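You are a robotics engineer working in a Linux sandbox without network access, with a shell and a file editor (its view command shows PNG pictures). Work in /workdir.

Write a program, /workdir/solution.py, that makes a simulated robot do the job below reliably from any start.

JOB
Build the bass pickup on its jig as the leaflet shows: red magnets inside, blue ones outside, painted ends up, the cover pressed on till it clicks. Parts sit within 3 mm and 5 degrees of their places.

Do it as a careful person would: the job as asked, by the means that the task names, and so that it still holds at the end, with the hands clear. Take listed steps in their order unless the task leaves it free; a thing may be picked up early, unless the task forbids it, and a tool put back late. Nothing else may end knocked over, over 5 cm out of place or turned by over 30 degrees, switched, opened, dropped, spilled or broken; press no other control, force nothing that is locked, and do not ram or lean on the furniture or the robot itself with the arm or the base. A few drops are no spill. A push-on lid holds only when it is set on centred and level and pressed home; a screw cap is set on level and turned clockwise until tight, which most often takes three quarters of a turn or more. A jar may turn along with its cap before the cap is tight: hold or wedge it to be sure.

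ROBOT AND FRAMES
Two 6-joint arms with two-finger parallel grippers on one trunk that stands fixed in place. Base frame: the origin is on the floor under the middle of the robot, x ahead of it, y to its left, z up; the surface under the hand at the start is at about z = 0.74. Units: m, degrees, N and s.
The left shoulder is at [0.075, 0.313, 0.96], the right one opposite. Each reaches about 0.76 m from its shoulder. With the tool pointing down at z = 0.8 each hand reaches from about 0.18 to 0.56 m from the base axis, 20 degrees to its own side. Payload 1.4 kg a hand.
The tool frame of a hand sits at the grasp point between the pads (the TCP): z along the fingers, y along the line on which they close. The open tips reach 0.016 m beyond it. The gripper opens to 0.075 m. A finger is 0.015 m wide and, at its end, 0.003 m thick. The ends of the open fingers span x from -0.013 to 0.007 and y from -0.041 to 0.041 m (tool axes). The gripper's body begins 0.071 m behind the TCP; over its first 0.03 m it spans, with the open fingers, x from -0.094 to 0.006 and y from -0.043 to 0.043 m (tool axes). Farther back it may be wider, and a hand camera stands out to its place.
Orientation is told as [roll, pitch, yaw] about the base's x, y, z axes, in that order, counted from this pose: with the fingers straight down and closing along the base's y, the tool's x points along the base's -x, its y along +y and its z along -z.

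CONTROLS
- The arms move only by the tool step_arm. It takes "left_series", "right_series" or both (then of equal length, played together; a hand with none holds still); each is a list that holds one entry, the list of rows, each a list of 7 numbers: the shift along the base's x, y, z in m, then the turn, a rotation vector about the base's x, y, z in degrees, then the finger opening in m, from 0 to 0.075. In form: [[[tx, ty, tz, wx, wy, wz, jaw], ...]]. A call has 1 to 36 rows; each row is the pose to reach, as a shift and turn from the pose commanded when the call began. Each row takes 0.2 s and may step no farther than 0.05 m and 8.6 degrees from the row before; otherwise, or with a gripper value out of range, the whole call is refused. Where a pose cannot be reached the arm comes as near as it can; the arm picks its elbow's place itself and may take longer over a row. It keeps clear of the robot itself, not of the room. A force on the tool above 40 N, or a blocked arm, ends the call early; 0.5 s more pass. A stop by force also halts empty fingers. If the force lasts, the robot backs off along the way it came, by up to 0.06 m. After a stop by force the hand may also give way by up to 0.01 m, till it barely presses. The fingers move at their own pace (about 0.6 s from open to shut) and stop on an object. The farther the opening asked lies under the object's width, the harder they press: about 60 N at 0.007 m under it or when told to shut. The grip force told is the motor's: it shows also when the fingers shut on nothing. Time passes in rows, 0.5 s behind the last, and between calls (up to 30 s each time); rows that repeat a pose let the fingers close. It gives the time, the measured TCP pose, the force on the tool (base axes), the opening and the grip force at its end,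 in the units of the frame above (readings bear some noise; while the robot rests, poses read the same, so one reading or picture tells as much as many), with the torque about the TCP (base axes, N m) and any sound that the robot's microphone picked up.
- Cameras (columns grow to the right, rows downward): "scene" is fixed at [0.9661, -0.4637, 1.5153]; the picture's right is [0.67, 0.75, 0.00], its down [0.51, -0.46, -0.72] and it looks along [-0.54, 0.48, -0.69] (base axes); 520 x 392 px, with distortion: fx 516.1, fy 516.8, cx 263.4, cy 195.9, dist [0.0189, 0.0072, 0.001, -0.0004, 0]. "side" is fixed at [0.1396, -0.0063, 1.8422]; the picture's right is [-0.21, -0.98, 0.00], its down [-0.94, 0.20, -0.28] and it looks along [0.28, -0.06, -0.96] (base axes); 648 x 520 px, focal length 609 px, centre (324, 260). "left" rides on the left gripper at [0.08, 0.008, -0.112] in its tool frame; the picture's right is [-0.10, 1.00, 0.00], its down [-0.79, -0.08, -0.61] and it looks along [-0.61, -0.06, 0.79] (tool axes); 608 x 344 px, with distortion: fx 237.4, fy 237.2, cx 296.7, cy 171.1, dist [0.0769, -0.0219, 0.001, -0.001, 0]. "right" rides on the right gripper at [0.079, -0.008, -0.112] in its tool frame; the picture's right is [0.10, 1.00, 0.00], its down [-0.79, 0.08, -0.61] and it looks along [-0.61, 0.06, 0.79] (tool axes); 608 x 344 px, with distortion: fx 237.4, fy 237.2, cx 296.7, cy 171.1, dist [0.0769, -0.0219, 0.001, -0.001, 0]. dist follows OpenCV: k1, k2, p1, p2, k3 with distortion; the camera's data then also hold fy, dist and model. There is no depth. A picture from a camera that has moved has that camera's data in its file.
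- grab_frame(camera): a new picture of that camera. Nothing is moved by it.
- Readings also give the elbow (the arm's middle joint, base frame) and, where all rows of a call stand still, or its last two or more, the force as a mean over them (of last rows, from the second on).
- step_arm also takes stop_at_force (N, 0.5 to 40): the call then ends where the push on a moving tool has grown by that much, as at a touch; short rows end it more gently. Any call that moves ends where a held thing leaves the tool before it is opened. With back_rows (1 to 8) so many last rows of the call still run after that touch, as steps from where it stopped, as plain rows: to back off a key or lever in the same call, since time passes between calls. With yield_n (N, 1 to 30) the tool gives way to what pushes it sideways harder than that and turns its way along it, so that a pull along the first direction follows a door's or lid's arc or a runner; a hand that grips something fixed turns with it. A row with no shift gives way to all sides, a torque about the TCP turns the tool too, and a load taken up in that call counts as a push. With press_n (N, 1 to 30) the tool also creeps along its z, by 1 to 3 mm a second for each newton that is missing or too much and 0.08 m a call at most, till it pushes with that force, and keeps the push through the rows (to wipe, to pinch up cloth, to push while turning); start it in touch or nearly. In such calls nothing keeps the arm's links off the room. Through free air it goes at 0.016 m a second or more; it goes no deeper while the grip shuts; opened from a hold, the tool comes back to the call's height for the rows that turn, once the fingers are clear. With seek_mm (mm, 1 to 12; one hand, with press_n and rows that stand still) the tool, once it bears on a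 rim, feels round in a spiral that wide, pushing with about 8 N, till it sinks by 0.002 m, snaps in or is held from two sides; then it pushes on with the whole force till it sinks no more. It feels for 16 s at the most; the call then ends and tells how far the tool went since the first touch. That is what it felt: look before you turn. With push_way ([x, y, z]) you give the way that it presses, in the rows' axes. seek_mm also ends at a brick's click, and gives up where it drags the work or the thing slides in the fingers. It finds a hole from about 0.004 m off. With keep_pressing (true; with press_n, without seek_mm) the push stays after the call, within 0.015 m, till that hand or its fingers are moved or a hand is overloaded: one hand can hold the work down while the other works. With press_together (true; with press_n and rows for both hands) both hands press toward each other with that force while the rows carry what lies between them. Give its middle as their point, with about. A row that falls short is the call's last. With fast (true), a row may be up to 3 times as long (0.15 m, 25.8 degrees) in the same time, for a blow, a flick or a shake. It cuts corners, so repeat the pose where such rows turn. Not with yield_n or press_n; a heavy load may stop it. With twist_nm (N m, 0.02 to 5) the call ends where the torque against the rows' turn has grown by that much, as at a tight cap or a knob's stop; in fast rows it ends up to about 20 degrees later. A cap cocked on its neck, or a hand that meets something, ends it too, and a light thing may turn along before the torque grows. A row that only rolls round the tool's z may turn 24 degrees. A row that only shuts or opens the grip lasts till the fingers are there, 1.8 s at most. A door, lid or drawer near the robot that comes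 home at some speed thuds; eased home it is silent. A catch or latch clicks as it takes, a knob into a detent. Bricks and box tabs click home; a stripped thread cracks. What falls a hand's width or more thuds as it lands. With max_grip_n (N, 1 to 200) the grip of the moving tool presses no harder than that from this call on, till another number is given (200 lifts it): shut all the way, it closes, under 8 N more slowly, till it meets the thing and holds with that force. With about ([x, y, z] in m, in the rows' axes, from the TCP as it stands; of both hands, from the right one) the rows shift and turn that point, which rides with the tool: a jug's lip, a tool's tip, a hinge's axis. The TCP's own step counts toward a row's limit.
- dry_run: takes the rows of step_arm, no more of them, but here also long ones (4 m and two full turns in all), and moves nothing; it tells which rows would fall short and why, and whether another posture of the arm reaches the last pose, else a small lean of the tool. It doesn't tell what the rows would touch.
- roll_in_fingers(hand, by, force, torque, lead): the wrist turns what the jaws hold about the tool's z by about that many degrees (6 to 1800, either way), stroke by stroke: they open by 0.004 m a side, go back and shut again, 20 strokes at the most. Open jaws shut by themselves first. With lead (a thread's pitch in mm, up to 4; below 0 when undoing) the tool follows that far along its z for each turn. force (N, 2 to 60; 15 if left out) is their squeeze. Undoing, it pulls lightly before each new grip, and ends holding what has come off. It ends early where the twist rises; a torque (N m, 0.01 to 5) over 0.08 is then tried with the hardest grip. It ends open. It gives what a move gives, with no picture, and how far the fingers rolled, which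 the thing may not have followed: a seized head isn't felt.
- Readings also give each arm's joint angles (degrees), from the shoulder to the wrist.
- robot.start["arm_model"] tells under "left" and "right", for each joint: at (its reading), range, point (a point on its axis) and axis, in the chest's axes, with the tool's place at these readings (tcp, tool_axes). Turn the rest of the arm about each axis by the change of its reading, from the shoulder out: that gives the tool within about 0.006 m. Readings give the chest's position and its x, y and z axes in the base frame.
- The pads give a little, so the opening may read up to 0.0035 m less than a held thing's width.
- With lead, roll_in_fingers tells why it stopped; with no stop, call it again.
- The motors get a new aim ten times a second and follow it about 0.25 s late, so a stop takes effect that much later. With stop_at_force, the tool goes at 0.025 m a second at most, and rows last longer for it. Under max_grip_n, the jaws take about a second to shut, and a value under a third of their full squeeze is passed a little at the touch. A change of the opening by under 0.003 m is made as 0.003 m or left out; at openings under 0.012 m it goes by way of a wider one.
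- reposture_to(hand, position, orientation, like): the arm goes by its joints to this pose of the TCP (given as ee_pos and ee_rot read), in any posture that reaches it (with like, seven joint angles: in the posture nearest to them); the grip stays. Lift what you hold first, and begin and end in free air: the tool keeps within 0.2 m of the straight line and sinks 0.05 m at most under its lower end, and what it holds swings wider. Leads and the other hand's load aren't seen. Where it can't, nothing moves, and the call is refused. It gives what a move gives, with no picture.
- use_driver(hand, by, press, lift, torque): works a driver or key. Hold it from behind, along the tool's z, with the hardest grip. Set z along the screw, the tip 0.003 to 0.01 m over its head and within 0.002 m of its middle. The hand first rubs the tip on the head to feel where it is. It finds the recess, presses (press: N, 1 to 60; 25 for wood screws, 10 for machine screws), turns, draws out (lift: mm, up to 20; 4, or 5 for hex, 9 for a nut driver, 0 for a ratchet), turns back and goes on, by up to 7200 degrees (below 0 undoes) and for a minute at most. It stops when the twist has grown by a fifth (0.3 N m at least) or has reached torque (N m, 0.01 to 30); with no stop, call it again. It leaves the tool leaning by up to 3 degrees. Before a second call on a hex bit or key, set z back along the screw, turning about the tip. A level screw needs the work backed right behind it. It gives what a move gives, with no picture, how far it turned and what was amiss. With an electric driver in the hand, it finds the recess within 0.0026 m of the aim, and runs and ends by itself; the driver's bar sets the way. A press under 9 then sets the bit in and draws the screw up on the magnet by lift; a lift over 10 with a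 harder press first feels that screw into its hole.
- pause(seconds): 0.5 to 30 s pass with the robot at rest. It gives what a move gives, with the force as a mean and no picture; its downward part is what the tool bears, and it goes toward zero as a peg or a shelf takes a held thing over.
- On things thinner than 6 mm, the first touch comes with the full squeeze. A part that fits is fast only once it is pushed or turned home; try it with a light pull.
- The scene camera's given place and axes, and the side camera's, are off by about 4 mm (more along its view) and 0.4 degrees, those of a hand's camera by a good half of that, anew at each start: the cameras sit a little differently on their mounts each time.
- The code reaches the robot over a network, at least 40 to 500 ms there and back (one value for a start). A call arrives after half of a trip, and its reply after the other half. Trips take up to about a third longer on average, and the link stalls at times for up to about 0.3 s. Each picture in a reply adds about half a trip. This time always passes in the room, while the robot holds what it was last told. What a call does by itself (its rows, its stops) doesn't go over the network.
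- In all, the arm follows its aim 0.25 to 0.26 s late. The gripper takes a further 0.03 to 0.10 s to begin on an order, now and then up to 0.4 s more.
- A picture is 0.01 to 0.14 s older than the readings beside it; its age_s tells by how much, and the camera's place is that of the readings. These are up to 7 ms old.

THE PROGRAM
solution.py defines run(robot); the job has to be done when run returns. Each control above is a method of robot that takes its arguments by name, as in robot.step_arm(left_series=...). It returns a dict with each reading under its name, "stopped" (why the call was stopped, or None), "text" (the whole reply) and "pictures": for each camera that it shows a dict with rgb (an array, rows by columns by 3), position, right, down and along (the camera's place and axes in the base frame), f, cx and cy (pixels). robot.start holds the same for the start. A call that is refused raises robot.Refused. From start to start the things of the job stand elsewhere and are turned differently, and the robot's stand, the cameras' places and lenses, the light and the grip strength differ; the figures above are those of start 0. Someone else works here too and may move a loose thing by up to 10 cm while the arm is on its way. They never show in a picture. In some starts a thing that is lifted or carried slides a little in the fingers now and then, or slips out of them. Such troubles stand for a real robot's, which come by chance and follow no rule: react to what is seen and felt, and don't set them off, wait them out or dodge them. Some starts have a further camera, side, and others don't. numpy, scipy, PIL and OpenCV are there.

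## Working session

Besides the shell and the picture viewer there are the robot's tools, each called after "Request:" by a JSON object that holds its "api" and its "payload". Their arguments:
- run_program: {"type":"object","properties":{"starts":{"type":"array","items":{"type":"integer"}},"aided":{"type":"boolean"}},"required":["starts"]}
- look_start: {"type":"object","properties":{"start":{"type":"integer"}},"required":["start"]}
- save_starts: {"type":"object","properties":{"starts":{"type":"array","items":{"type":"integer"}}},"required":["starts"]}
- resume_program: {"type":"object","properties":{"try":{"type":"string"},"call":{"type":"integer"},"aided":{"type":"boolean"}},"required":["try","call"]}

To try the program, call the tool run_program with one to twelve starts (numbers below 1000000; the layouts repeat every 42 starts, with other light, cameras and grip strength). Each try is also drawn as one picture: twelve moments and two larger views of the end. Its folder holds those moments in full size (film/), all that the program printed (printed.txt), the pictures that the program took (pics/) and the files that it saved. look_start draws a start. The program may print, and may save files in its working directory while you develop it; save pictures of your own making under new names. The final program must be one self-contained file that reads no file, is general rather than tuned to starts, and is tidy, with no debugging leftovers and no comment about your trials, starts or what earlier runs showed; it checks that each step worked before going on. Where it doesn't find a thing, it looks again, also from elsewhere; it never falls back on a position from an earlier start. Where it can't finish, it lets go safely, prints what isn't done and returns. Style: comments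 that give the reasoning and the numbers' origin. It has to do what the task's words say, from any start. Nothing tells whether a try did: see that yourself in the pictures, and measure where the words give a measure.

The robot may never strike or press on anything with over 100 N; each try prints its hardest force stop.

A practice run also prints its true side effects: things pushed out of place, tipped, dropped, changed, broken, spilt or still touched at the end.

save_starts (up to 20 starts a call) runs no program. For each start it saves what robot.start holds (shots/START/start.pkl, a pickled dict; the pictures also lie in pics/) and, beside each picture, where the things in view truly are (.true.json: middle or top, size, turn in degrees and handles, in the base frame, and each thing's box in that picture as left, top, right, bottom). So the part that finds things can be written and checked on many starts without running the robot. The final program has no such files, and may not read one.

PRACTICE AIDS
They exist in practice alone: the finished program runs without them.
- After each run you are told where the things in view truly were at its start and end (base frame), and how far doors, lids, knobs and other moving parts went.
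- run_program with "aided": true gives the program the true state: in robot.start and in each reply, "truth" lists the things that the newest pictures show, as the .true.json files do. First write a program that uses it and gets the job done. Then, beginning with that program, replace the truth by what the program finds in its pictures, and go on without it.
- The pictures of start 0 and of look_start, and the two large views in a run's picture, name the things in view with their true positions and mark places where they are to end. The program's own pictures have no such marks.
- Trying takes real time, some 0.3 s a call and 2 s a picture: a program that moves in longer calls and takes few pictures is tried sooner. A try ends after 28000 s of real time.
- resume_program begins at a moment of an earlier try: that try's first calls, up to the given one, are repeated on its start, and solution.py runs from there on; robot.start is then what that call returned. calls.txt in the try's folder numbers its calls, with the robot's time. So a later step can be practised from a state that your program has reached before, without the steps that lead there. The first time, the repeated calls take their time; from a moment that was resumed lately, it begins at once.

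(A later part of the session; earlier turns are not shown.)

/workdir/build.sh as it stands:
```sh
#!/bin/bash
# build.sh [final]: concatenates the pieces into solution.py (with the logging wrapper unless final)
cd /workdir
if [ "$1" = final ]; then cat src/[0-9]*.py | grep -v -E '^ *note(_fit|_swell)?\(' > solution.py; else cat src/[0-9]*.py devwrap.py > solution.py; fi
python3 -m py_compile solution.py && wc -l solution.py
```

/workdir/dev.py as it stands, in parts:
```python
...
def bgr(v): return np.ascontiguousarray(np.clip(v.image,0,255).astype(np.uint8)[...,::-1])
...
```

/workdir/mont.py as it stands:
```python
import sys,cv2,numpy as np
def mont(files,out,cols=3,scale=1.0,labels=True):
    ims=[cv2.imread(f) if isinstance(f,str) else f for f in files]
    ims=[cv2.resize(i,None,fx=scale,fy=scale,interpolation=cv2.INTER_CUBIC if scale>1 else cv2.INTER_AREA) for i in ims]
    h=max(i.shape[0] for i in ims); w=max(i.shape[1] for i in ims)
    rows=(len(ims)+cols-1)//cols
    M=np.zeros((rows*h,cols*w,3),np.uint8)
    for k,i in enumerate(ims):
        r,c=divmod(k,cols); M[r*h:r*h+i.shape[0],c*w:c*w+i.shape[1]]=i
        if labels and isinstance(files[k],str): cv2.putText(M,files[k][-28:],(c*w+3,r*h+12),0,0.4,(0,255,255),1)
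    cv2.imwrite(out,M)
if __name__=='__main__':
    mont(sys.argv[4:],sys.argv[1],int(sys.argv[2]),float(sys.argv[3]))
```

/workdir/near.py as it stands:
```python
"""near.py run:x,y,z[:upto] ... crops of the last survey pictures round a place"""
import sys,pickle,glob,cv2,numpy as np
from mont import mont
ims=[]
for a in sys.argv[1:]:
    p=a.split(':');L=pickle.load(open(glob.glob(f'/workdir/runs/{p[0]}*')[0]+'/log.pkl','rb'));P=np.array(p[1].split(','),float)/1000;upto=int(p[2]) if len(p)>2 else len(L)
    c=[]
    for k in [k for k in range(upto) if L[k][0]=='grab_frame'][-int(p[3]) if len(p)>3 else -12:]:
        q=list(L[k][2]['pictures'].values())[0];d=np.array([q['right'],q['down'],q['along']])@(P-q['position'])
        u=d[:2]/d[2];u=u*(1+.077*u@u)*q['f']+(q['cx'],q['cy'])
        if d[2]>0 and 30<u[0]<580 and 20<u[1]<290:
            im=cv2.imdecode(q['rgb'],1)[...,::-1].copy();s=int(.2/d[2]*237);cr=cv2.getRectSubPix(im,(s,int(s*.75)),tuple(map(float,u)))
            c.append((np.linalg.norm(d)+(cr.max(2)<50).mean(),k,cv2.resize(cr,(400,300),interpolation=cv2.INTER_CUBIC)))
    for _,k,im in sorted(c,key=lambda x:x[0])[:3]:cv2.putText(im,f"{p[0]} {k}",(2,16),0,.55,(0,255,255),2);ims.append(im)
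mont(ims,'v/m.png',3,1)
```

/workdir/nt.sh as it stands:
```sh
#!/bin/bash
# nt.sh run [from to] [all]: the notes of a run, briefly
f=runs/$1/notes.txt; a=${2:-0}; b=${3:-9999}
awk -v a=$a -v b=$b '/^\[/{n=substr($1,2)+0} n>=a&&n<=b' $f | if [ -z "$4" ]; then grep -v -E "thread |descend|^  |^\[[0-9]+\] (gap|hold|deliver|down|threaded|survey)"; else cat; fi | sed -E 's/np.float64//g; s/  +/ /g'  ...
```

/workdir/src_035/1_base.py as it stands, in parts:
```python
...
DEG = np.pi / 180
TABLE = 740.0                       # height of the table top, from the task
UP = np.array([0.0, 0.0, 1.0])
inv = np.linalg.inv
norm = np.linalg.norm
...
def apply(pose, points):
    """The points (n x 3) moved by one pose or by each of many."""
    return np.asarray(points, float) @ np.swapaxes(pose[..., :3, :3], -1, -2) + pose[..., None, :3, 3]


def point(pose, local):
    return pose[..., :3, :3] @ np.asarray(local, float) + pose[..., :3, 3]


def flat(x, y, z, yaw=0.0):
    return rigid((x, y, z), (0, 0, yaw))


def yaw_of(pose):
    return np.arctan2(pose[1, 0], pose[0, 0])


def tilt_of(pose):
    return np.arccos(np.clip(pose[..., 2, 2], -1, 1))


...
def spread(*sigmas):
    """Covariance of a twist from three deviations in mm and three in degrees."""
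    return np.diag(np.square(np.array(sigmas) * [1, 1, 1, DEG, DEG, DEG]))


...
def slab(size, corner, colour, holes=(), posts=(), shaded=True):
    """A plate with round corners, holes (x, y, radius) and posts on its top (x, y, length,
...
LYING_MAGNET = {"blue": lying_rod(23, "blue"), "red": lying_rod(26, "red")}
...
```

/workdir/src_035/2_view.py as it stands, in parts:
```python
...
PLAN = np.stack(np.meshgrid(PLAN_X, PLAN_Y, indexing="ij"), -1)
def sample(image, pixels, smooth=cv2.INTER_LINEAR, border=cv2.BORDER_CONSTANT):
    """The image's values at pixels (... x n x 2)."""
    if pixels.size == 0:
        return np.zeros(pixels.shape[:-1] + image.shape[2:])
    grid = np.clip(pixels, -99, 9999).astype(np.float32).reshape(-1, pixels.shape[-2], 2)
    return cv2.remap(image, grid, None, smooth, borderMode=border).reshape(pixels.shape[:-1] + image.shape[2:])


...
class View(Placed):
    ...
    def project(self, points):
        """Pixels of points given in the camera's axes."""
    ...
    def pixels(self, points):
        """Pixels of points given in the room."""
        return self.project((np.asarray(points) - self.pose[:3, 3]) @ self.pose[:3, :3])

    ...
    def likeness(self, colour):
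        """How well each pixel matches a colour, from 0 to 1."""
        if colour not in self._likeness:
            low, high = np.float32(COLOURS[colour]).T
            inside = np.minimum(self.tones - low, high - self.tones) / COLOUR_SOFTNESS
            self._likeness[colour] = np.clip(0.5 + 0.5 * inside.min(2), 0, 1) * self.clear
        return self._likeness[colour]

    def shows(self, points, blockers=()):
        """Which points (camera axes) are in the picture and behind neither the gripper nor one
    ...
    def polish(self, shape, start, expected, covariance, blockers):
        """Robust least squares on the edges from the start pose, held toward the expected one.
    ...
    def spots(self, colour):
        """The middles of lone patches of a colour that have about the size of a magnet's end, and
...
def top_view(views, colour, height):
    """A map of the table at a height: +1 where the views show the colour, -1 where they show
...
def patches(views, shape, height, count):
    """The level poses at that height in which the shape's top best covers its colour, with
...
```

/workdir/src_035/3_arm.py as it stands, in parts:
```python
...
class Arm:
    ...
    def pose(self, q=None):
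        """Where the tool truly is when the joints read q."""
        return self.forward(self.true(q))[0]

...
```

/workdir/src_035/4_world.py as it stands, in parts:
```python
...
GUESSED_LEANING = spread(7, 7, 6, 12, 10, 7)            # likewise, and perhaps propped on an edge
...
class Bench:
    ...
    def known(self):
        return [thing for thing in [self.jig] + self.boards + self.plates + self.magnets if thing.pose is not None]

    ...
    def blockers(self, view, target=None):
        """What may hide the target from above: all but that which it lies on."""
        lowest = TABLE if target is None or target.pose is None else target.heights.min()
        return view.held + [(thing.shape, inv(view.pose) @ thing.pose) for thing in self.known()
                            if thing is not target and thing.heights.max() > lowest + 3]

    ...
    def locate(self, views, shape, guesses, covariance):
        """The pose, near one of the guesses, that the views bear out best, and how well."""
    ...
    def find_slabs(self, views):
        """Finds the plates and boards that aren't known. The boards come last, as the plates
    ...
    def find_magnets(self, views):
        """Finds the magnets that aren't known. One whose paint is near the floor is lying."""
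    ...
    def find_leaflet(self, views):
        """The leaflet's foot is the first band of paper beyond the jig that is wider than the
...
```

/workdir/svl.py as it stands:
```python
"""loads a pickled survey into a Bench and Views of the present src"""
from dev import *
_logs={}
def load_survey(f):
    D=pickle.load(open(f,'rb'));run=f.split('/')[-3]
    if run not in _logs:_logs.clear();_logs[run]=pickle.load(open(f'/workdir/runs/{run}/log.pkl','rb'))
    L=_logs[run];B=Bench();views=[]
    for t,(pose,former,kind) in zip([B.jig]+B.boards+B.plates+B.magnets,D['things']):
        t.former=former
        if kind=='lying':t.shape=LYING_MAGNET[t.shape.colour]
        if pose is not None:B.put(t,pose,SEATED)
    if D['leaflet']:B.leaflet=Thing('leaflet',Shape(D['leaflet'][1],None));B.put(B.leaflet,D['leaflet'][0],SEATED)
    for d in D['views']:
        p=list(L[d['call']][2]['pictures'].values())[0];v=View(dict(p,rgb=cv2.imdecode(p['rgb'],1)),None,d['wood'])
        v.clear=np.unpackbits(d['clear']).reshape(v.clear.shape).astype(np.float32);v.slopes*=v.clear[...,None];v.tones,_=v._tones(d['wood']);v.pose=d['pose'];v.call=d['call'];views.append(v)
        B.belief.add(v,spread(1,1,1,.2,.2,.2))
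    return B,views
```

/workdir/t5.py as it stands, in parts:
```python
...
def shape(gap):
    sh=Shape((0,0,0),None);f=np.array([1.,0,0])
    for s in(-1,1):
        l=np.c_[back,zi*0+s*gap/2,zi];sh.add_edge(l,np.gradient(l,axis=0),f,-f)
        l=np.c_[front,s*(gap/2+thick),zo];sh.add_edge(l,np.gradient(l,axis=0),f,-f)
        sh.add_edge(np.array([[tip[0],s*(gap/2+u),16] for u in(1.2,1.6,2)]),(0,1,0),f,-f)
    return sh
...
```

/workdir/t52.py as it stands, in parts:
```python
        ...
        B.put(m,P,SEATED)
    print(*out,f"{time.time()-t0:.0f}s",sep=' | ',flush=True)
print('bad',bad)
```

View /workdir/v/m.png

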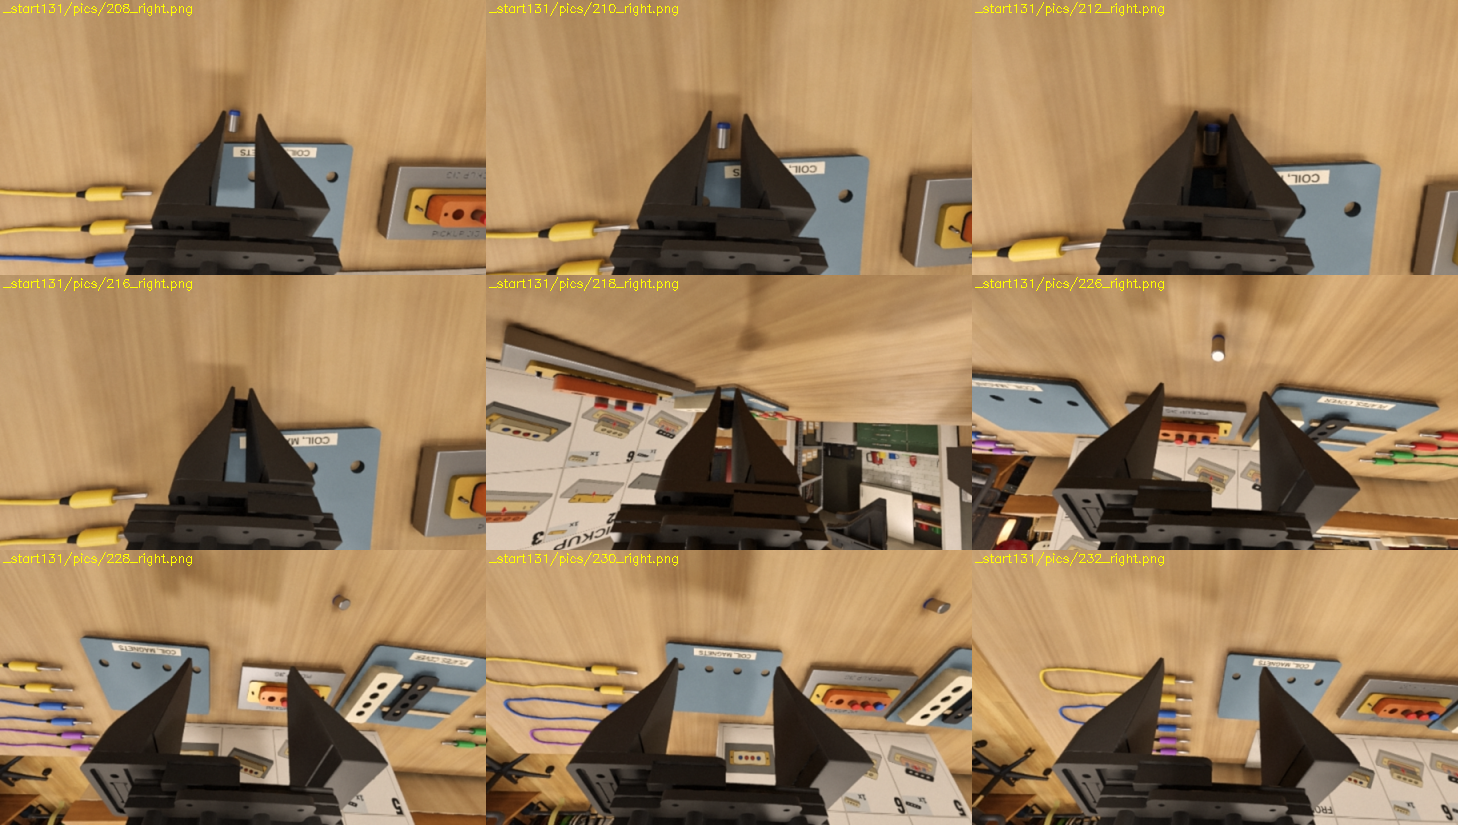

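```bash
cd /workdir && ./build.sh && echo "SETBACKS = 2" >> solution.py; cat runs/036_start131/pics/212_right.json; cat runs/036_start131/pics/218_right.json
```

```text
1976 solution.py
{"position": [0.3514, -0.3683, 0.8939], "right": [-0.0107, 0.9976, 0.0673], "down": [0.9857, -0.0008, 0.1682], "along": [0.1679, 0.0682, -0.9835], "f": 237.4, "cx": 296.7, "cy": 171.1, "fy": 237.2, "dist": [0.0769, -0.0219, 0.001, -0.001, 0], "model": "radial", "age_s": 0.016}{"position": [0.2332, -0.1763, 0.8017], "right": [-0.7675, 0.6332, -0.0996], "down": [-0.0147, 0.138, 0.9903], "along": [0.6408, 0.7616, -0.0966], "f": 237.4, "cx": 296.7, "cy": 171.1, "fy": 237.2, "dist": [0.0769, -0.0219, 0.001, -0.001, 0], "model": "radial", "age_s": 0.041}
```

Request:
{"api": "run_program", "payload": {"starts": [131]}}

```text
start 131: the program ran to its end; ended at 653 s after 358 calls; force stops 0; side effects: none; picture: runs/037_start131/film.png
truly, at the start (base frame, m): brass baseplate middle [0.521, 0.178, 0.761], turned 167.0 degrees; copper coil middle [0.379, -0.273, 0.755], turned 38.0 degrees; short magnet middle [0.379, -0.36, 0.746], turned 85.0 degrees; tall magnet middle [0.377, -0.395, 0.753], turned 52.0 degrees; tall magnet middle [0.523, -0.216, 0.753], turned -125.0 degrees; short magnet middle [0.476, -0.41, 0.752], turned 149.0 degrees; top plate middle [0.466, 0.096, 0.759], turned -3.0 degrees; pickup cover middle [0.462, 0.026, 0.76], turned -3.0 degrees; pickup jig middle [0.47, -0.1, 0.753], turned -90.0 degrees; magnet board middle [0.47, -0.315, 0.746], turned -90.0 degrees; pickup leaflet middle [0.634, -0.1, 0.883], turned -90.0 degrees; plate board middle [0.46, 0.1, 0.748], turned -93.0 degrees; red patch plug middle [0.46, 0.285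, 0.747], turned -178.0 degrees; yellow patch plug middle [0.46, -0.486, 0.747], turned 2.0 degrees; yellow patch plug middle [0.5, -0.486, 0.747], turned 2.0 degrees; red patch plug middle [0.5, 0.285, 0.747], turned -178.0 degrees
truly, at the end (base frame, m): brass baseplate middle [0.47, -0.1, 0.763], turned 90.0 degrees; copper coil middle [0.47, -0.101, 0.768], turned 90.0 degrees; short magnet middle [0.47, -0.13, 0.773], turned -166.0 degrees; tall magnet middle [0.47, -0.11, 0.774], turned -23.0 degrees; tall magnet middle [0.47, -0.091, 0.774], turned 86.0 degrees; short magnet middle [0.47, -0.072, 0.773], turned 148.0 degrees; top plate middle [0.471, -0.101, 0.777], turned -90.0 degrees; pickup cover middle [0.47, -0.1, 0.771], turned 90.0 degrees; yellow patch plug middle [0.46, -0.486, 0.747], turned 2.0 degrees; red patch lead middle [0.481, 0.409, 0.743]; red patch plug middle [0.46, 0.285, 0.747], turned -178.0 degrees; magnet board middle [0.47, -0.315, 0.746], turned -90.0 degrees; yellow patch plug middle [0.5, -0.486, 0.747], turned 2.0 degrees; red patch plug middle [0.5, 0.285, 0.747], turned -178.0 degrees; blue patch plug middle [0.54, -0.486, 0.747], turned 2.0 degrees; green patch plug middle [0.54, 0.285, 0.747], turned -178.0 degrees
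truly, parts that move: middle fret slides from 0 (shut) to 2 (open) mm: 0 at the start, 0 to 0 on the way, 0 at the end
The pickup is built and its cover has clicked.
cpu 92 s, calls 358, t 652.6
```

```bash
cd /workdir && ls runs/*/surveys/*.pkl | wc -l; cat dev.py; cat > t51.py <<'E'
"""t51.py out glob...: what is found in the pickled surveys"""
from svl import *
out={}
for f in sorted(sum([glob.glob(g) for g in sys.argv[2:]],[])):
    B,V=load_survey(f);t0=time.time();was={t for t in B.known()}
    B.find_all(V) if hasattr(B,'find_all') else (B.find_slabs(V),B.leaflet or B.find_leaflet(V),B.find_magnets(V))
    out[f]=[(t.name,t.shape.kind,t in was,t.pose) for t in B.plates+B.boards+B.magnets]
    print(f[5:-4].replace('/surveys/',' '),len(V),f"{time.time()-t0:.0f}s",*[f"{n[:2]}?" if p is None else f"{n[0]}{k[0]}{p[:3,3].round().astype(int)}{yaw_of(p)/DEG:.0f}" for n,k,w,p in out[f] if not w and (p is None or k=='lying')],flush=True)
    pickle.dump(out,open(sys.argv[1],'wb'))
E
(python t51.py v/old_a.pkl 'runs/035*/surveys/*.pkl' 'runs/027*/surveys/*.pkl' > v/old_a.txt 2>&1 &) ; timeout 560 python t51.py v/old_b.pkl 'runs/03[0-47]*/surveys/*.pkl' > v/old_b.txt 2>&1; cat v/old_b.txt | awk 'NF>4'; wc -l v/old_?.txt
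```

```text
198
"""development helpers: loads the src pieces into this namespace"""
import sys,pickle,glob,time,os
SRC=''.join(open(f).read() for f in sorted(glob.glob('/workdir/src/[0-9]*.py')))
open('/workdir/_all.py','w').write(SRC)
exec(compile(SRC,'/workdir/_all.py','exec'))
from mont import mont
np.set_printoptions(precision=2,suppress=True,linewidth=200)
class Fake:
    def __init__(s,start): s.start=start
def bgr(v): return np.ascontiguousarray(np.clip(v.image,0,255).astype(np.uint8)[...,::-1])
def big(v,k=3): return cv2.resize(bgr(v),None,fx=k,fy=k,interpolation=cv2.INTER_CUBIC)
def dots(im,px,k=3,c=(0,255,0),r=1):
    for p in px:
        if np.isfinite(p).all() and abs(p).max()<5000: cv2.circle(im,tuple(np.round(((p+.5)*k-.5)*16).astype(int)),int(r*16),c,-1,cv2.LINE_AA,4)
note=note_fit=note_swell=lambda *a:None
034_start47 0015 6 11s bl[ 359 -358  740]174
034_start47 0062 6 11s bl[ 358 -356  740]177
034_start47 0153 6 10s bl[ 361 -354  740]175 re?
034_start47 0167 12 12s re? bl[ 361 -354  740]175
034_start47 0185 20 17s rl[ 497 -206  740]153 bl[ 361 -354  740]175
034_start47 0251 6 13s bl[316 -51 740]134 rl[ 498 -207  740]154
034_start47 0335 6 12s rl[ 498 -207  740]154
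034_start47 0349 6 9s rl[ 497 -207  740]153
034_start47 0363 6 9s rl[ 497 -207  740]152
034_start47 0377 6 7s re?
034_start47 0391 12 11s re?
034_start47 0409 20 16s rl[ 496 -207  740]155
034_start47 0423 6 9s rl[ 497 -207  740]150
034_start47 0437 6 7s re?
034_start47 0451 12 9s re?
034_start47 0469 20 13s rl[ 497 -207  740]157
034_start53 0015 6 11s bl[ 505 -109  740]-113
  65 v/old_a.txt
  60 v/old_b.txt
 125 total
```

```bash
cd /workdir && sleep 420; cat v/old_a.txt | awk 'NF>4' | cut -c1-170; wc -l v/old_?.txt; ps aux | grep t51 | head -3
```

```text
027_start22 1042 6 5s co?
027_start22 1056 12 6s co?
027_start22 1074 20 7s co?
027_start22 1088 6 5s co?
027_start22 1102 12 6s co?
027_start22 1120 20 6s co?
027_start22 1134 6 4s co?
027_start22 1148 12 5s co?
027_start22 1166 20 7s co?
027_start22 1180 6 5s co?
027_start22 1194 12 5s co?
027_start22 1212 20 6s co?
027_start22 1226 6 4s co?
027_start22 1240 12 6s co?
027_start22 1258 20 7s co?
027_start22 1272 6 4s co?
027_start22 1286 12 5s co?
027_start22 1304 20 6s co?
035_start43 0168 6 6s bl?
035_start43 0182 12 8s bl?
035_start43 0200 20 10s bl?
035_start43 0218 28 15s bl[ 486 -155  740]-177
035_start43 0277 6 7s re? bl?
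035_start43 0291 12 8s bl?
035_start43 0309 20 10s bl?
035_start43 0327 28 13s bl?
035_start43 0377 6 7s re? bl?
035_start43 0391 12 8s bl?
035_start43 0409 20 13s rl[484 393 740]-164 bl?
035_start43 0427 28 13s bl?
035_start43 0441 6 6s re? bl?
035_start43 0455 12 8s bl?
035_start43 0473 20 10s bl?
035_start43 0491 28 13s bl?
035_start43 0505 6 6s re? bl?
035_start43 0519 12 9s re? bl?
035_start43 0537 20 10s re? bl?
035_start43 0555 28 12s bl?
035_start43 0569 6 7s re? bl?
035_start43 0583 12 9s bl?
035_start43 0601 20 11s bl?
035_start43 0619 28 13s bl?
035_start43 0633 6 7s re? bl?
035_start43 0647 12 8s bl?
035_start43 0665 20 11s re? bl?
035_start43 0683 28 13s bl?
035_start43 0697 6 6s re? bl?
035_start43 0711 12 12s bl[ 586 -602  741]74
035_start44 0221 6 9s bl[ 546 -338  752]-168
035_start44 0280 6 13s rl[ 439 -209  740]-163 bl[ 546 -335  752]176
035_start44 0311 6 14s rl[ 458 -201  740]26 rl[ 488 -228  740]-168 bl[ 563 -333  752]9
035_start44 0635 6 5s co?
035_start44 0649 12 6s co?
035_start44 0667 20 7s co?
035_start44 0685 28 8s co?
035_start44 0699 6 4s co?
035_start44 0713 12 6s co?
035_start44 0731 20 7s co?
035_start44 0749 28 7s co?
035_start47 0015 6 11s bl[ 359 -359  740]173
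035_start47 0046 6 12s bl[ 359 -357  740]171
035_start47 0117 6 12s bl[ 359 -356  740]173 rl[ 640 -619  740]-178
035_start47 0178 6 10s bl[ 360 -356  740]177
035_start47 0209 6 8s bl[ 360 -355  740]173
035_start47 0240 6 12s bl[ 505 -272  751]-150 bl[ 360 -355  740]174
035_start47 0271 6 11s bl[ 504 -269  752]-169 re? bl[ 361 -354  740]178
035_start47 0285 12 16s bl[ 361 -355  740]179 rl[ 605 -448  741]102 bl[ 506 -266  752]176
035_start47 0303 20 15s bl[ 360 -354  740]174 re? bl[ 506 -266  751]177
035_start47 0323 6 14s bl[ 504 -269  751]-162 rl[ 618 -484  740]-91 bl[ 361 -354  740]176
035_start47 0385 6 9s bl[ 507 -268  751]-171 re? bl?
035_start47 0399 12 11s bl[ 507 -269  751]-170 re? bl?
035_start47 0417 20 15s bl[ 507 -268  751]-163 rl[480 334 740]-168 bl?
035_start47 0435 28 16s bl[ 506 -265  752]179 rl[ 519 -214  740]164 bl?
035_start47 0471 6 9s bl[371  -7 740]-40 re? bl?
035_start47 0485 12 11s bl[370  -7 740]-39 re? bl?
035_start47 0503 20 13s bl[370  -7 740]-41 bl?
035_start47 0521 28 15s bl[370  -7 740]-41 bl?
035_start47 0570 6 9s bl[ 385 -122  740]165 re? bl?
035_start47 0584 12 10s bl[ 385 -122  740]165 re? bl?
035_start47 0602 20 12s bl[ 385 -122  740]166 re? bl?
035_start47 0620 28 14s bl[ 385 -122  740]165 re? bl?
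035_start47 0665 6 12s bl[300 -62 740]168 re? bl[332 -56 740]85
035_start47 0679 12 14s bl[300 -63 740]166 re? bl[332 -57 740]89
035_start47 0697 20 22s bl[299 -63 740]169 re? bl[331 -57 740]88
 101 v/old_a.txt
  60 v/old_b.txt
 161 total
agent    13359  0.0  0.0   4320  2640 ?        S    21:25   0:00 grep t51
```

```bash
cd /workdir; cat v/old_a.txt | awk 'NF>4' | tail -n +75 | cut -c1-170; wc -l v/old_?.txt; ps aux | grep t51 | head -3; tail -n 2 solution.py
```

```text
035_start47 0485 12 11s bl[370  -7 740]-39 re? bl?
035_start47 0503 20 13s bl[370  -7 740]-41 bl?
035_start47 0521 28 15s bl[370  -7 740]-41 bl?
035_start47 0570 6 9s bl[ 385 -122  740]165 re? bl?
035_start47 0584 12 10s bl[ 385 -122  740]165 re? bl?
035_start47 0602 20 12s bl[ 385 -122  740]166 re? bl?
035_start47 0620 28 14s bl[ 385 -122  740]165 re? bl?
035_start47 0665 6 12s bl[300 -62 740]168 re? bl[332 -56 740]85
035_start47 0679 12 14s bl[300 -63 740]166 re? bl[332 -57 740]89
035_start47 0697 20 22s bl[299 -63 740]169 re? bl[331 -57 740]88
035_start47 0715 28 20s bl[299 -63 740]169 rl[ 517 -216  740]166 bl[331 -57 740]88
035_start58 0359 6 6s bl?
035_start58 0373 12 7s bl?
035_start58 0391 20 11s bl[467 -49 740]-157
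035_start58 0450 6 6s bl?
035_start58 0464 12 7s bl?
035_start58 0482 20 12s bl[466 -50 740]-158
035_start58 0551 6 8s rl[ 454 -155  752]-151 bl?
035_start58 0565 12 10s rl[ 454 -155  752]-151 bl?
035_start58 0583 20 15s rl[ 454 -155  753]-155 bl[467 -50 740]-163
035_start58 0737 6 6s bl?
035_start58 0751 12 7s bl?
035_start58 0769 20 10s bl[467 -50 740]-162
035_start58 0818 6 5s bl?
035_start58 0832 12 6s bl?
035_start58 0850 20 9s bl[466 -50 740]-156
035_start58 0899 6 5s bl?
035_start58 0913 12 6s bl?
035_start58 0931 20 10s bl[465 -49 740]-149
035_start58 1015 6 7s bl[391  17 740]-122
035_start58 1135 6 4s to?
035_start58 1149 12 5s to?
 136 v/old_a.txt
  60 v/old_b.txt
 196 total
agent    13383  0.0  0.0   4320  2660 ?        S    21:33   0:00 grep t51
    _keep_surveys(globals(), "surveys")
SETBACKS = 2
```

```bash
cd /workdir && cat > t54.py <<'E'
"""t54.py survey:x,y[,z] ...: rectified top views (60 mm square, x up, y left) from the three nearest views"""
from svl import *
ims=[]
for a in sys.argv[1:]:
    r,k,p=a.split(':');B,V=load_survey(f'runs/{r[:3]}_start{r[4:]}/surveys/{int(k):04d}.pkl');P=np.array((p+',748').split(',')[:3],float)
    g=np.linspace(32,-32,160);G=P+np.dstack([*np.meshgrid(g,g,indexing='ij'),np.zeros((160,160))]);c=[]
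    for v in V:
        if v.shows(apply(inv(v.pose),[P]))[0]:c.append((norm(v.pose[:3,3]-P),v))
    c=sorted(c,key=lambda x:x[0])[:3]
    for d,v in c:
        im=np.clip(sample(v.image,v.pixels(G),cv2.INTER_CUBIC),0,255).astype(np.uint8)[...,::-1].copy();cv2.putText(im,f"{r} {k} d{d:.0f}",(1,10),0,.38,(0,255,255),1);cv2.drawMarker(im,(80,80),(0,255,0),0,5);ims.append(im)
    ims+=[np.zeros((160,160,3),np.uint8)]*(3-len(c))
mont(ims,'v/m.png',9,1)
E
python t54.py 034_47:15:375,-360 034_47:185:497,-207 034_47:251:320,-55 034_53:15:505,-109 035_43:218:478,-145 035_43:711:471,-137 035_44:221:546,-338,760 035_44:280:439,-209 035_44:311:458,-201 035_44:311:488,-228 035_44:311:563,-333,760 035_47:15:375,-360 035_47:240:505,-270,760 035_47:435:519,-214 035_47:521:370,-7 035_47:620:385,-122 035_47:715:300,-62 035_47:715:331,-57 035_58:391:467,-49 035_58:583:454,-155,760 035_58:1015:391,17 037_131:15:375,-360; ls runs/037_start131/surveys
```

```text
0015.pkl
```

View /workdir/v/m.png

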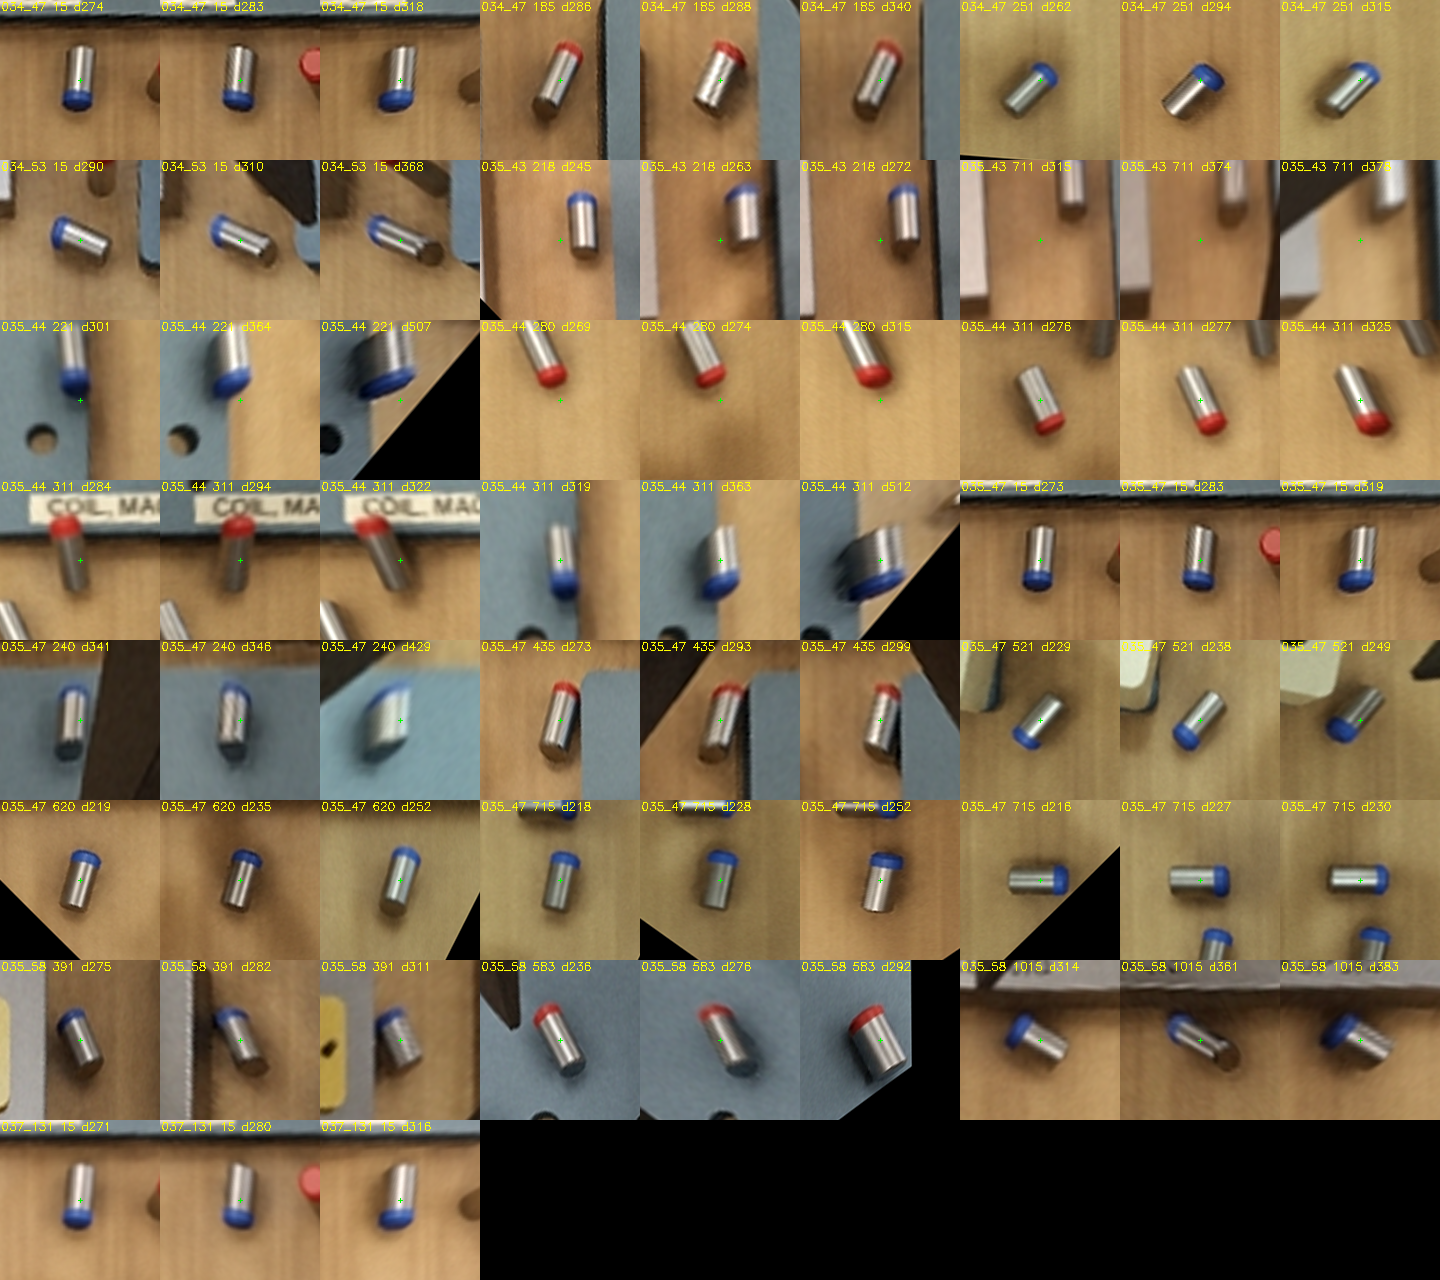

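```bash
cd /workdir && cat > lyset.py <<'E'
LY=[('034_47',15,'blue',377,-360,740,-5),('034_47',185,'red',497,-207,740,155),('034_47',251,'blue',316,-51,740,134),('034_53',15,'blue',505,-109,740,-113),
('035_43',218,'blue',484,-154,740,180),('035_44',311,'blue',563,-333,752,5),('035_44',311,'red',458,-201,740,26),('035_47',15,'blue',377,-360,740,-5),('035_47',240,'blue',505,-267,752,177),('035_47',435,'red',519,-214,740,165),
('035_47',521,'blue',370,-7,740,-40),('035_47',620,'blue',385,-122,740,165),('035_47',715,'blue',300,-62,740,168),('035_47',715,'blue',331,-57,740,88),('035_58',391,'blue',467,-49,740,-157),
('035_58',583,'red',454,-155,752,-153),('035_58',1015,'blue',391,17,740,-122),('037_131',15,'blue',378,-360,740,-5)]
def path(r,k):return f'runs/{r[:3]}_start{r[4:]}/surveys/{int(k):04d}.pkl'
E
cat > t55.py <<'E'
from svl import *
from lyset import *
rows=[]
for r,k,c,x,y,z,yaw in LY:
    B,V=load_survey(path(r,k));S=LYING_MAGNET[c];L=S.size[0];P=flat(x,y,z,yaw*DEG)
    for v in V:
        d=norm(v.pose[:3,3]-P[:3,3])
        if d>400 or not v.shows(apply(inv(v.pose)@P,[(-12,0,6),(12,0,6)])).all():continue
        E=inv(v.pose)@P;f=v.polish(S,E,E,spread(1,1,.3,.01,.5,3),())
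        eye=inv(f.pose)[:3,3]-6*UP;a0=np.arctan2(eye[1],eye[2])/2
        T=[]
        for a in np.array([-60,-40,-20,0,20,40,60])*DEG+a0:
            pts=[(u,5.6*np.sin(a),6+5.6*np.cos(a)) for u in np.linspace(8-L/2,L/2-3,5)]
            T.append(np.median(sample(v.tones,v.project(apply(f.pose,pts))),0))
        rows.append(T);print(r,k,v.call,int(d),f"e{f.edges:.2f} a{a0/DEG:.0f}",np.array(T)[2:5].mean(0)) if 0 else None
R=np.array(rows);print(R.shape)
for j in range(7):print(j,*np.percentile(R[:,j],[3,15,50,85,97],axis=0).T)
E
python t55.py
```

```text
(113, 7, 4)
0 [-0.25 -0.14 -0.02  0.06  0.1 ] [-0.06  0.    0.11  0.3   0.4 ] [0.   0.04 0.06 0.08 0.1 ] [-1.1  -0.81 -0.51 -0.17  0.04]
1 [-0.2  -0.18 -0.1  -0.03  0.03] [0.09 0.15 0.24 0.35 0.39] [0.03 0.05 0.06 0.07 0.09] [-0.93 -0.63 -0.33  0.01  0.18]
2 [-0.21 -0.19 -0.16 -0.13 -0.1 ] [0.24 0.29 0.33 0.37 0.39] [0.04 0.05 0.05 0.06 0.07] [-0.48 -0.26 -0.01  0.19  0.3 ]
3 [-0.21 -0.2  -0.18 -0.17 -0.15] [0.31 0.33 0.35 0.38 0.39] [0.04 0.04 0.05 0.06 0.06] [-0.23 -0.04  0.14  0.29  0.37]
4 [-0.21 -0.2  -0.18 -0.15 -0.12] [0.28 0.31 0.35 0.38 0.39] [0.04 0.04 0.05 0.06 0.07] [-0.49 -0.18  0.03  0.22  0.3 ]
5 [-0.24 -0.2  -0.12 -0.04  0.03] [0.05 0.16 0.28 0.39 0.42] [0.03 0.04 0.06 0.08 0.1 ] [-1.   -0.79 -0.25  0.05  0.19]
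6 [-0.29 -0.19 -0.05  0.07  0.11] [-0.1  -0.02  0.17  0.37  0.44] [-0.    0.04  0.05  0.07  0.12] [-1.17 -0.93 -0.58 -0.13  0.  ]
```

```bash
cd /workdir && cat > t56.py <<'E'
from svl import *
from lyset import *
for r,k,c,x,y,z,yaw in LY:
    if abs(yaw)<100:continue
    B,V=load_survey(path(r,k));S=LYING_MAGNET[c];L=S.size[0];P=flat(x,y,z,yaw*DEG);o=[]
    for v in V:
        d=norm(v.pose[:3,3]-P[:3,3]);e=point(P,(2.5-L/2,0,10))
        if not v.shows(apply(inv(v.pose),[e]),B.blockers(v))[0]:o.append('-');continue
        px=v.pixels(e);sp=v.spots(c)[0];w=cv2.getRectSubPix(v.likeness(c).astype(np.float32),(15,15),tuple(map(float,px)))
        o.append(f"{d/10:.0f}:{(w>.5).sum()}"+('*' if len(sp) and norm(sp-px,axis=1).min()<6 else ''))
    print(r,k,c,yaw,*o)
E
python t56.py
```

```text
034_47 185 red 155 35:6 - 41:11* 40:1 48:2 - 62:4 - - - 41:1 - 29:36* 29:23* 36:16* - 37:0 - - -
034_47 251 blue 134 30:82* 38:109* - 27:53* 32:42* -
034_53 15 blue -113 38:32* 46:53* - 30:21* 32:17* 37:14*
035_43 218 blue 180 33:0 - 40:1 39:0 47:18* - 61:7 49:0 - - 39:0 - 28:26* 28:8 - - 34:2 - - - - - - - - 25:45* 28:9* 33:4
035_47 240 blue 177 35:14* 35:14* - 43:12* 52:22* -
035_47 435 red 165 36:3 - - - 49:0 58:3 64:0 - - - - - 31:32* 31:14 37:2 - 38:0 - - - - - - - - 28:34* 30:14* 36:9
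035_47 620 blue 165 30:26* 36:27* 43:37* 30:16* 37:17 - 50:0 39:0 32:0 48:15 - 33:1 24:52* - 41:27* - 28:13* - - - - - 23:98* 26:67* - - 23:88* 26:49*
035_47 715 blue 168 27:67* 32:58* 39:45* 30:61* 38:78* - - 37:36* 30:19* 43:22* 31:23* 28:18* 24:78* 29:64* 38:35* 49:14 26:86* 35:48* 46:43* 57:20* - - - - - - - 23:71*
035_58 391 blue -157 33:3 - 41:7 39:9 47:5 55:0 - - - - - 39:0 28:23* 29:18* - - 32:14* - - -
035_58 583 red -153 - 32:17* - 44:33* 53:42* - - 55:22* - - 36:3 - 30:90* 24:48* 28:20* - - - - 73:14*
035_58 1015 blue -122 - 37:19* 43:17* 32:41* 39:50* 47:76*
```

```bash
cd /workdir && ls runs/035_start60/surveys runs/035_start42/surveys runs/035_start58/surveys| tr '\n' ' '; grep -h "truly at the end\|" /dev/null; ./nt.sh 035_start60 | tail -n 12; python near.py 035_start60:500,-30,750:200:28 035_start44:490,31,755:686:28 027_start22:470,0,750:1075:20 2>&1 | tail -n 3; grep -A12 "^\[1042\] survey" runs/027_start22/notes.txt | head -14
```

```text
runs/035_start42/surveys: 0015.pkl 0046.pkl 0105.pkl 0121.pkl  runs/035_start58/surveys: 0015.pkl 0046.pkl 0225.pkl 0289.pkl 0359.pkl 0373.pkl 0391.pkl 0450.pkl 0464.pkl 0482.pkl 0551.pkl 0565.pkl 0583.pkl 0737.pkl 0751.pkl 0769.pkl 0818.pkl 0832.pkl 0850.pkl 0899.pkl 0913.pkl 0931.pkl 1015.pkl 1135.pkl 1149.pkl 1167.pkl  runs/035_start60/surveys: 0015.pkl 0044.pkl 0075.pkl 0168.pkl 0182.pkl [210] route coil right c1000006.8 lean-20 x-10 z5.6 yaw-130
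[210] TROUBLE no hand gets at the coil
[224] route coil right c1000009.9 lean8 x-18 z4.0 yaw-135 ->rest [390.00 0.00]
[224] TROUBLE no hand gets at the coil
[238] route coil left c1000009.0 lean-40 x-10 z11.8 yaw-142
[238] TROUBLE no hand gets at the coil
[252] route coil left c1000008.7 lean-28 x-18 z10.5 yaw-143
[252] TROUBLE no hand gets at the coil
[266] route coil left c1000007.7 lean-40 x-18 z7.8 yaw-134
[266] TROUBLE no hand gets at the coil
[280] route coil right c1000003.8 lean28 x-2 z6.5 yaw-151
[280] TROUBLE no hand gets at the coil
[1042] survey 
  jig [569.20  96.10 740.50] -90 0 
  plate board [560.60 312.50 740.00] -92 0 
  magnet board [ 570.60 -118.70  740.00] -90 0 
  baseplate [568.60  95.90 756.10] 90 0 
  coil [568.40  95.90 760.80] 90 1 
  top plate [568.50  95.90 774.80] -90 1 
  blue magnet [568.30  66.50 760.80] 90 1 
  red magnet [568.00 104.80 760.70] -135 1 
  red magnet [568.00  86.00 760.50] 90 1 
  blue magnet [567.70 124.70 760.80] 90 2
[1056] survey 
  jig [569.20  96.10 740.50] -90 0 
```

```bash
cd /workdir && grep -A12 "^\[182\] survey" runs/035_start60/notes.txt | head -12; grep -i "cover" runs/027_start22/printed.txt | tail -n 2 | cut -c1-300; cat > t57.py <<'E'
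"""t57.py survey:x,y,z[:half] ...: crops round a place from the four nearest views"""
from svl import *
ims=[]
for a in sys.argv[1:]:
    r,k,p,*h=a.split(':');B,V=load_survey(f'runs/{r[:3]}_start{r[4:]}/surveys/{int(k):04d}.pkl');P=np.array(p.split(','),float);h=float(h[0]) if h else 85
    c=sorted([(norm(v.pose[:3,3]-P),v) for v in V if v.shows(apply(inv(v.pose),[P]))[0]],key=lambda x:x[0])[:4]
    for d,v in c:
        s=int(2*h/(inv(v.pose)@np.r_[P,1])[2]*237);im=cv2.resize(cv2.getRectSubPix(bgr(v),(s,int(s*.8)),tuple(map(float,v.pixels(P)))),(350,280),interpolation=cv2.INTER_CUBIC)
        cv2.putText(im,f"{r} {v.call} d{d:.0f}",(1,12),0,.45,(0,255,255),1);ims.append(im)
    ims+=[np.zeros((280,350,3),np.uint8)]*(4-len(c))
mont(ims,'v/m.png',4,1)
E
python - <<'E'
from svl import *
for f,c in (('runs/027_start22/surveys/1074.pkl','cream'),('runs/035_start60/surveys/0182.pkl','black')):
    B,V=load_survey(f);print([p[:2,3] for p in patches(V,slab((100,33,15),5,c),TABLE,4)])
E
```

```text
[182] survey 
  jig [521.00 -48.30 739.90] -89 0 
  plate board [519.40 166.80 739.90] -90 0 
  magnet board [ 523.20 -263.10  740.00] -89 0 
  baseplate [521.00 -48.30 756.00] -89 0 
  coil [682.90 186.10 754.50] -120 54 
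  top plate [532.40 204.00 757.80] -42 4 
  cover [425.00 247.10 739.20] -89 1 
  blue magnet [ 494.00 -329.50  745.00] 0 0 
  red magnet [ 431.60 -326.00  740.00] 0 0 
  red magnet [ 527.20 -170.10  740.00] 0 0 
  blue magnet [ 447.00 -291.10  740.00] 0 0
Setback: the cover slipped out of the fingers
Not done: cover
[array([694., -58.]), array([694., -30.]), array([714.,  -6.]), array([710.,  36.])]
[array([534., 206.]), array([ 502., -146.]), array([514., 224.]), array([554., 188.])]
```

```bash
cd /workdir && python - <<'E'
from svl import *
B,V=load_survey('runs/027_start22/surveys/1074.pkl')
m=top_view(V,'cream',TABLE+20);im=np.uint8(np.clip(m*127+128,0,255))[::-1,::-1]
G=np.dstack([PLAN,np.full(PLAN.shape[:2],750.)]);t=sum(sample(v.image*v.clear[...,None],v.pixels(G)) for v in V)/np.maximum(sum(sample(v.clear,v.pixels(G)) for v in V),.1)[...,None]
cv2.imwrite('v/a.png',cv2.resize(np.vstack([np.dstack([im]*3),np.uint8(t)[::-1,::-1,::-1]]),None,fx=1.6,fy=1.6))
E
python t57.py 035_60:182:502,-146,750 035_44:685:490,31,755
```

```text
(no output)
```

View /workdir/v/m.png

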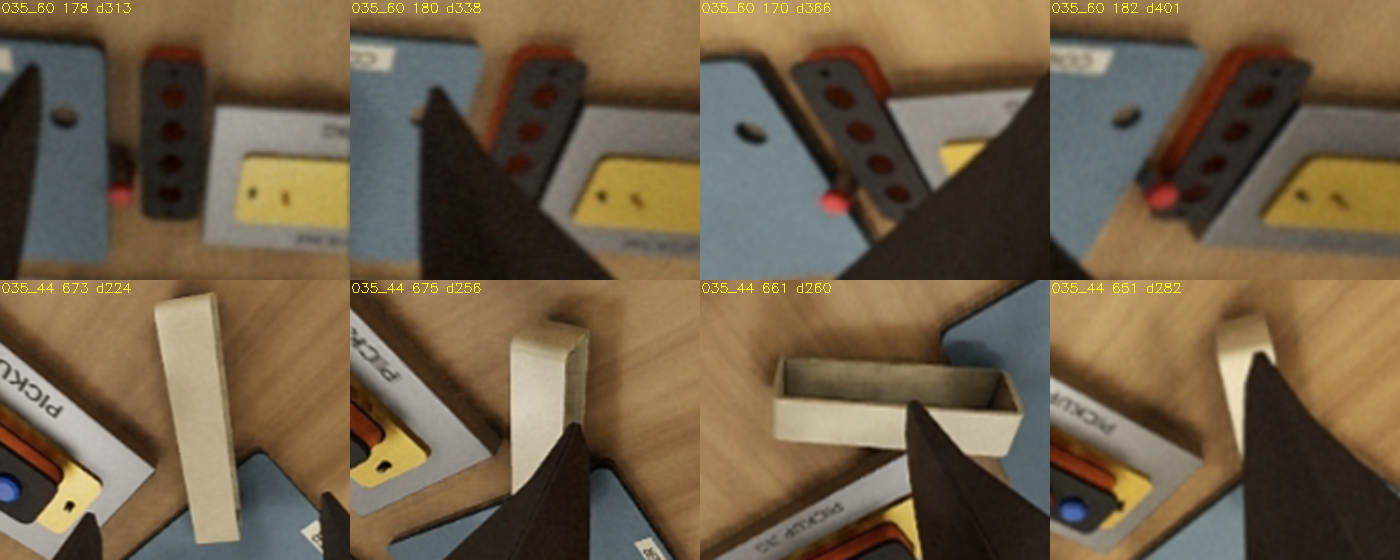

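View /workdir/v/a.png

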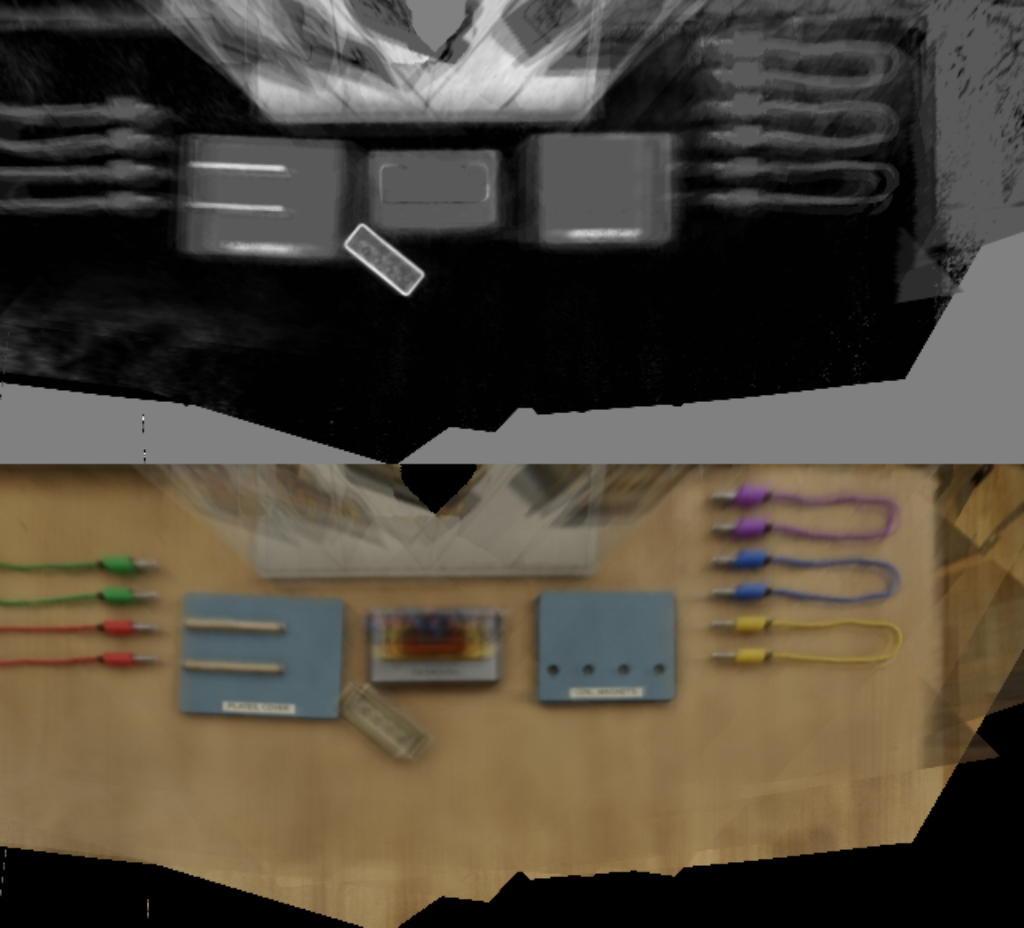

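```bash
cd /workdir && python - <<'E'
from svl import *
B,V=load_survey('runs/027_start22/surveys/1074.pkl')
S=slab((103,37.1,21),5.3,'cream');p,s=B.locate(V,S,[flat(476,160,740,y*DEG) for y in (45,50,55)],GUESSED_LEANING);print(p[:3,3],yaw_of(p)/DEG,tilt_of(p)/DEG,s)
T=np.vstack([sample(v.tones,v.pixels(apply(p,S.skin[:,:3])))[v.shows(apply(inv(v.pose)@p,S.skin[:,:3]))] for v in V]);print(*np.percentile(T,[5,20,50,80,95],axis=0).T)
B,V=load_survey('runs/035_start44/surveys/0685.pkl')
S=slab((103,21,37.1),0,'cream');p,s=B.locate(V,S,[flat(490,31,740,y*DEG) for y in range(0,180,20)],GUESSED_LEANING);print(p[:3,3],yaw_of(p)/DEG,tilt_of(p)/DEG,s)
T=np.vstack([sample(v.tones,v.pixels(apply(p,S.skin[:,:3])))[v.shows(apply(inv(v.pose)@p,S.skin[:,:3]))] for v in V]);print(*np.percentile(T,[5,20,50,80,95],axis=0).T)
E
python t57.py 027_22:1074:476,160,750:75
```

```text
[474.4  158.51 741.  ] 50.922271146081364 2.3172674071592025 2.2350417368917967
[-0.16 -0.15 -0.12 -0.08 -0.05] [-0.03  0.05  0.16  0.23  0.28] [-0.09 -0.06 -0.01  0.01  0.03] [-0.59 -0.36 -0.03  0.19  0.3 ]
[482.84  41.99 741.78] 51.88867736871281 4.349769920334849 2.5826119811435033
[-0.19 -0.18 -0.17 -0.16 -0.12] [0.17 0.24 0.26 0.28 0.32] [-0.02 -0.    0.    0.01  0.02] [0.01 0.28 0.36 0.39 0.43]
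```

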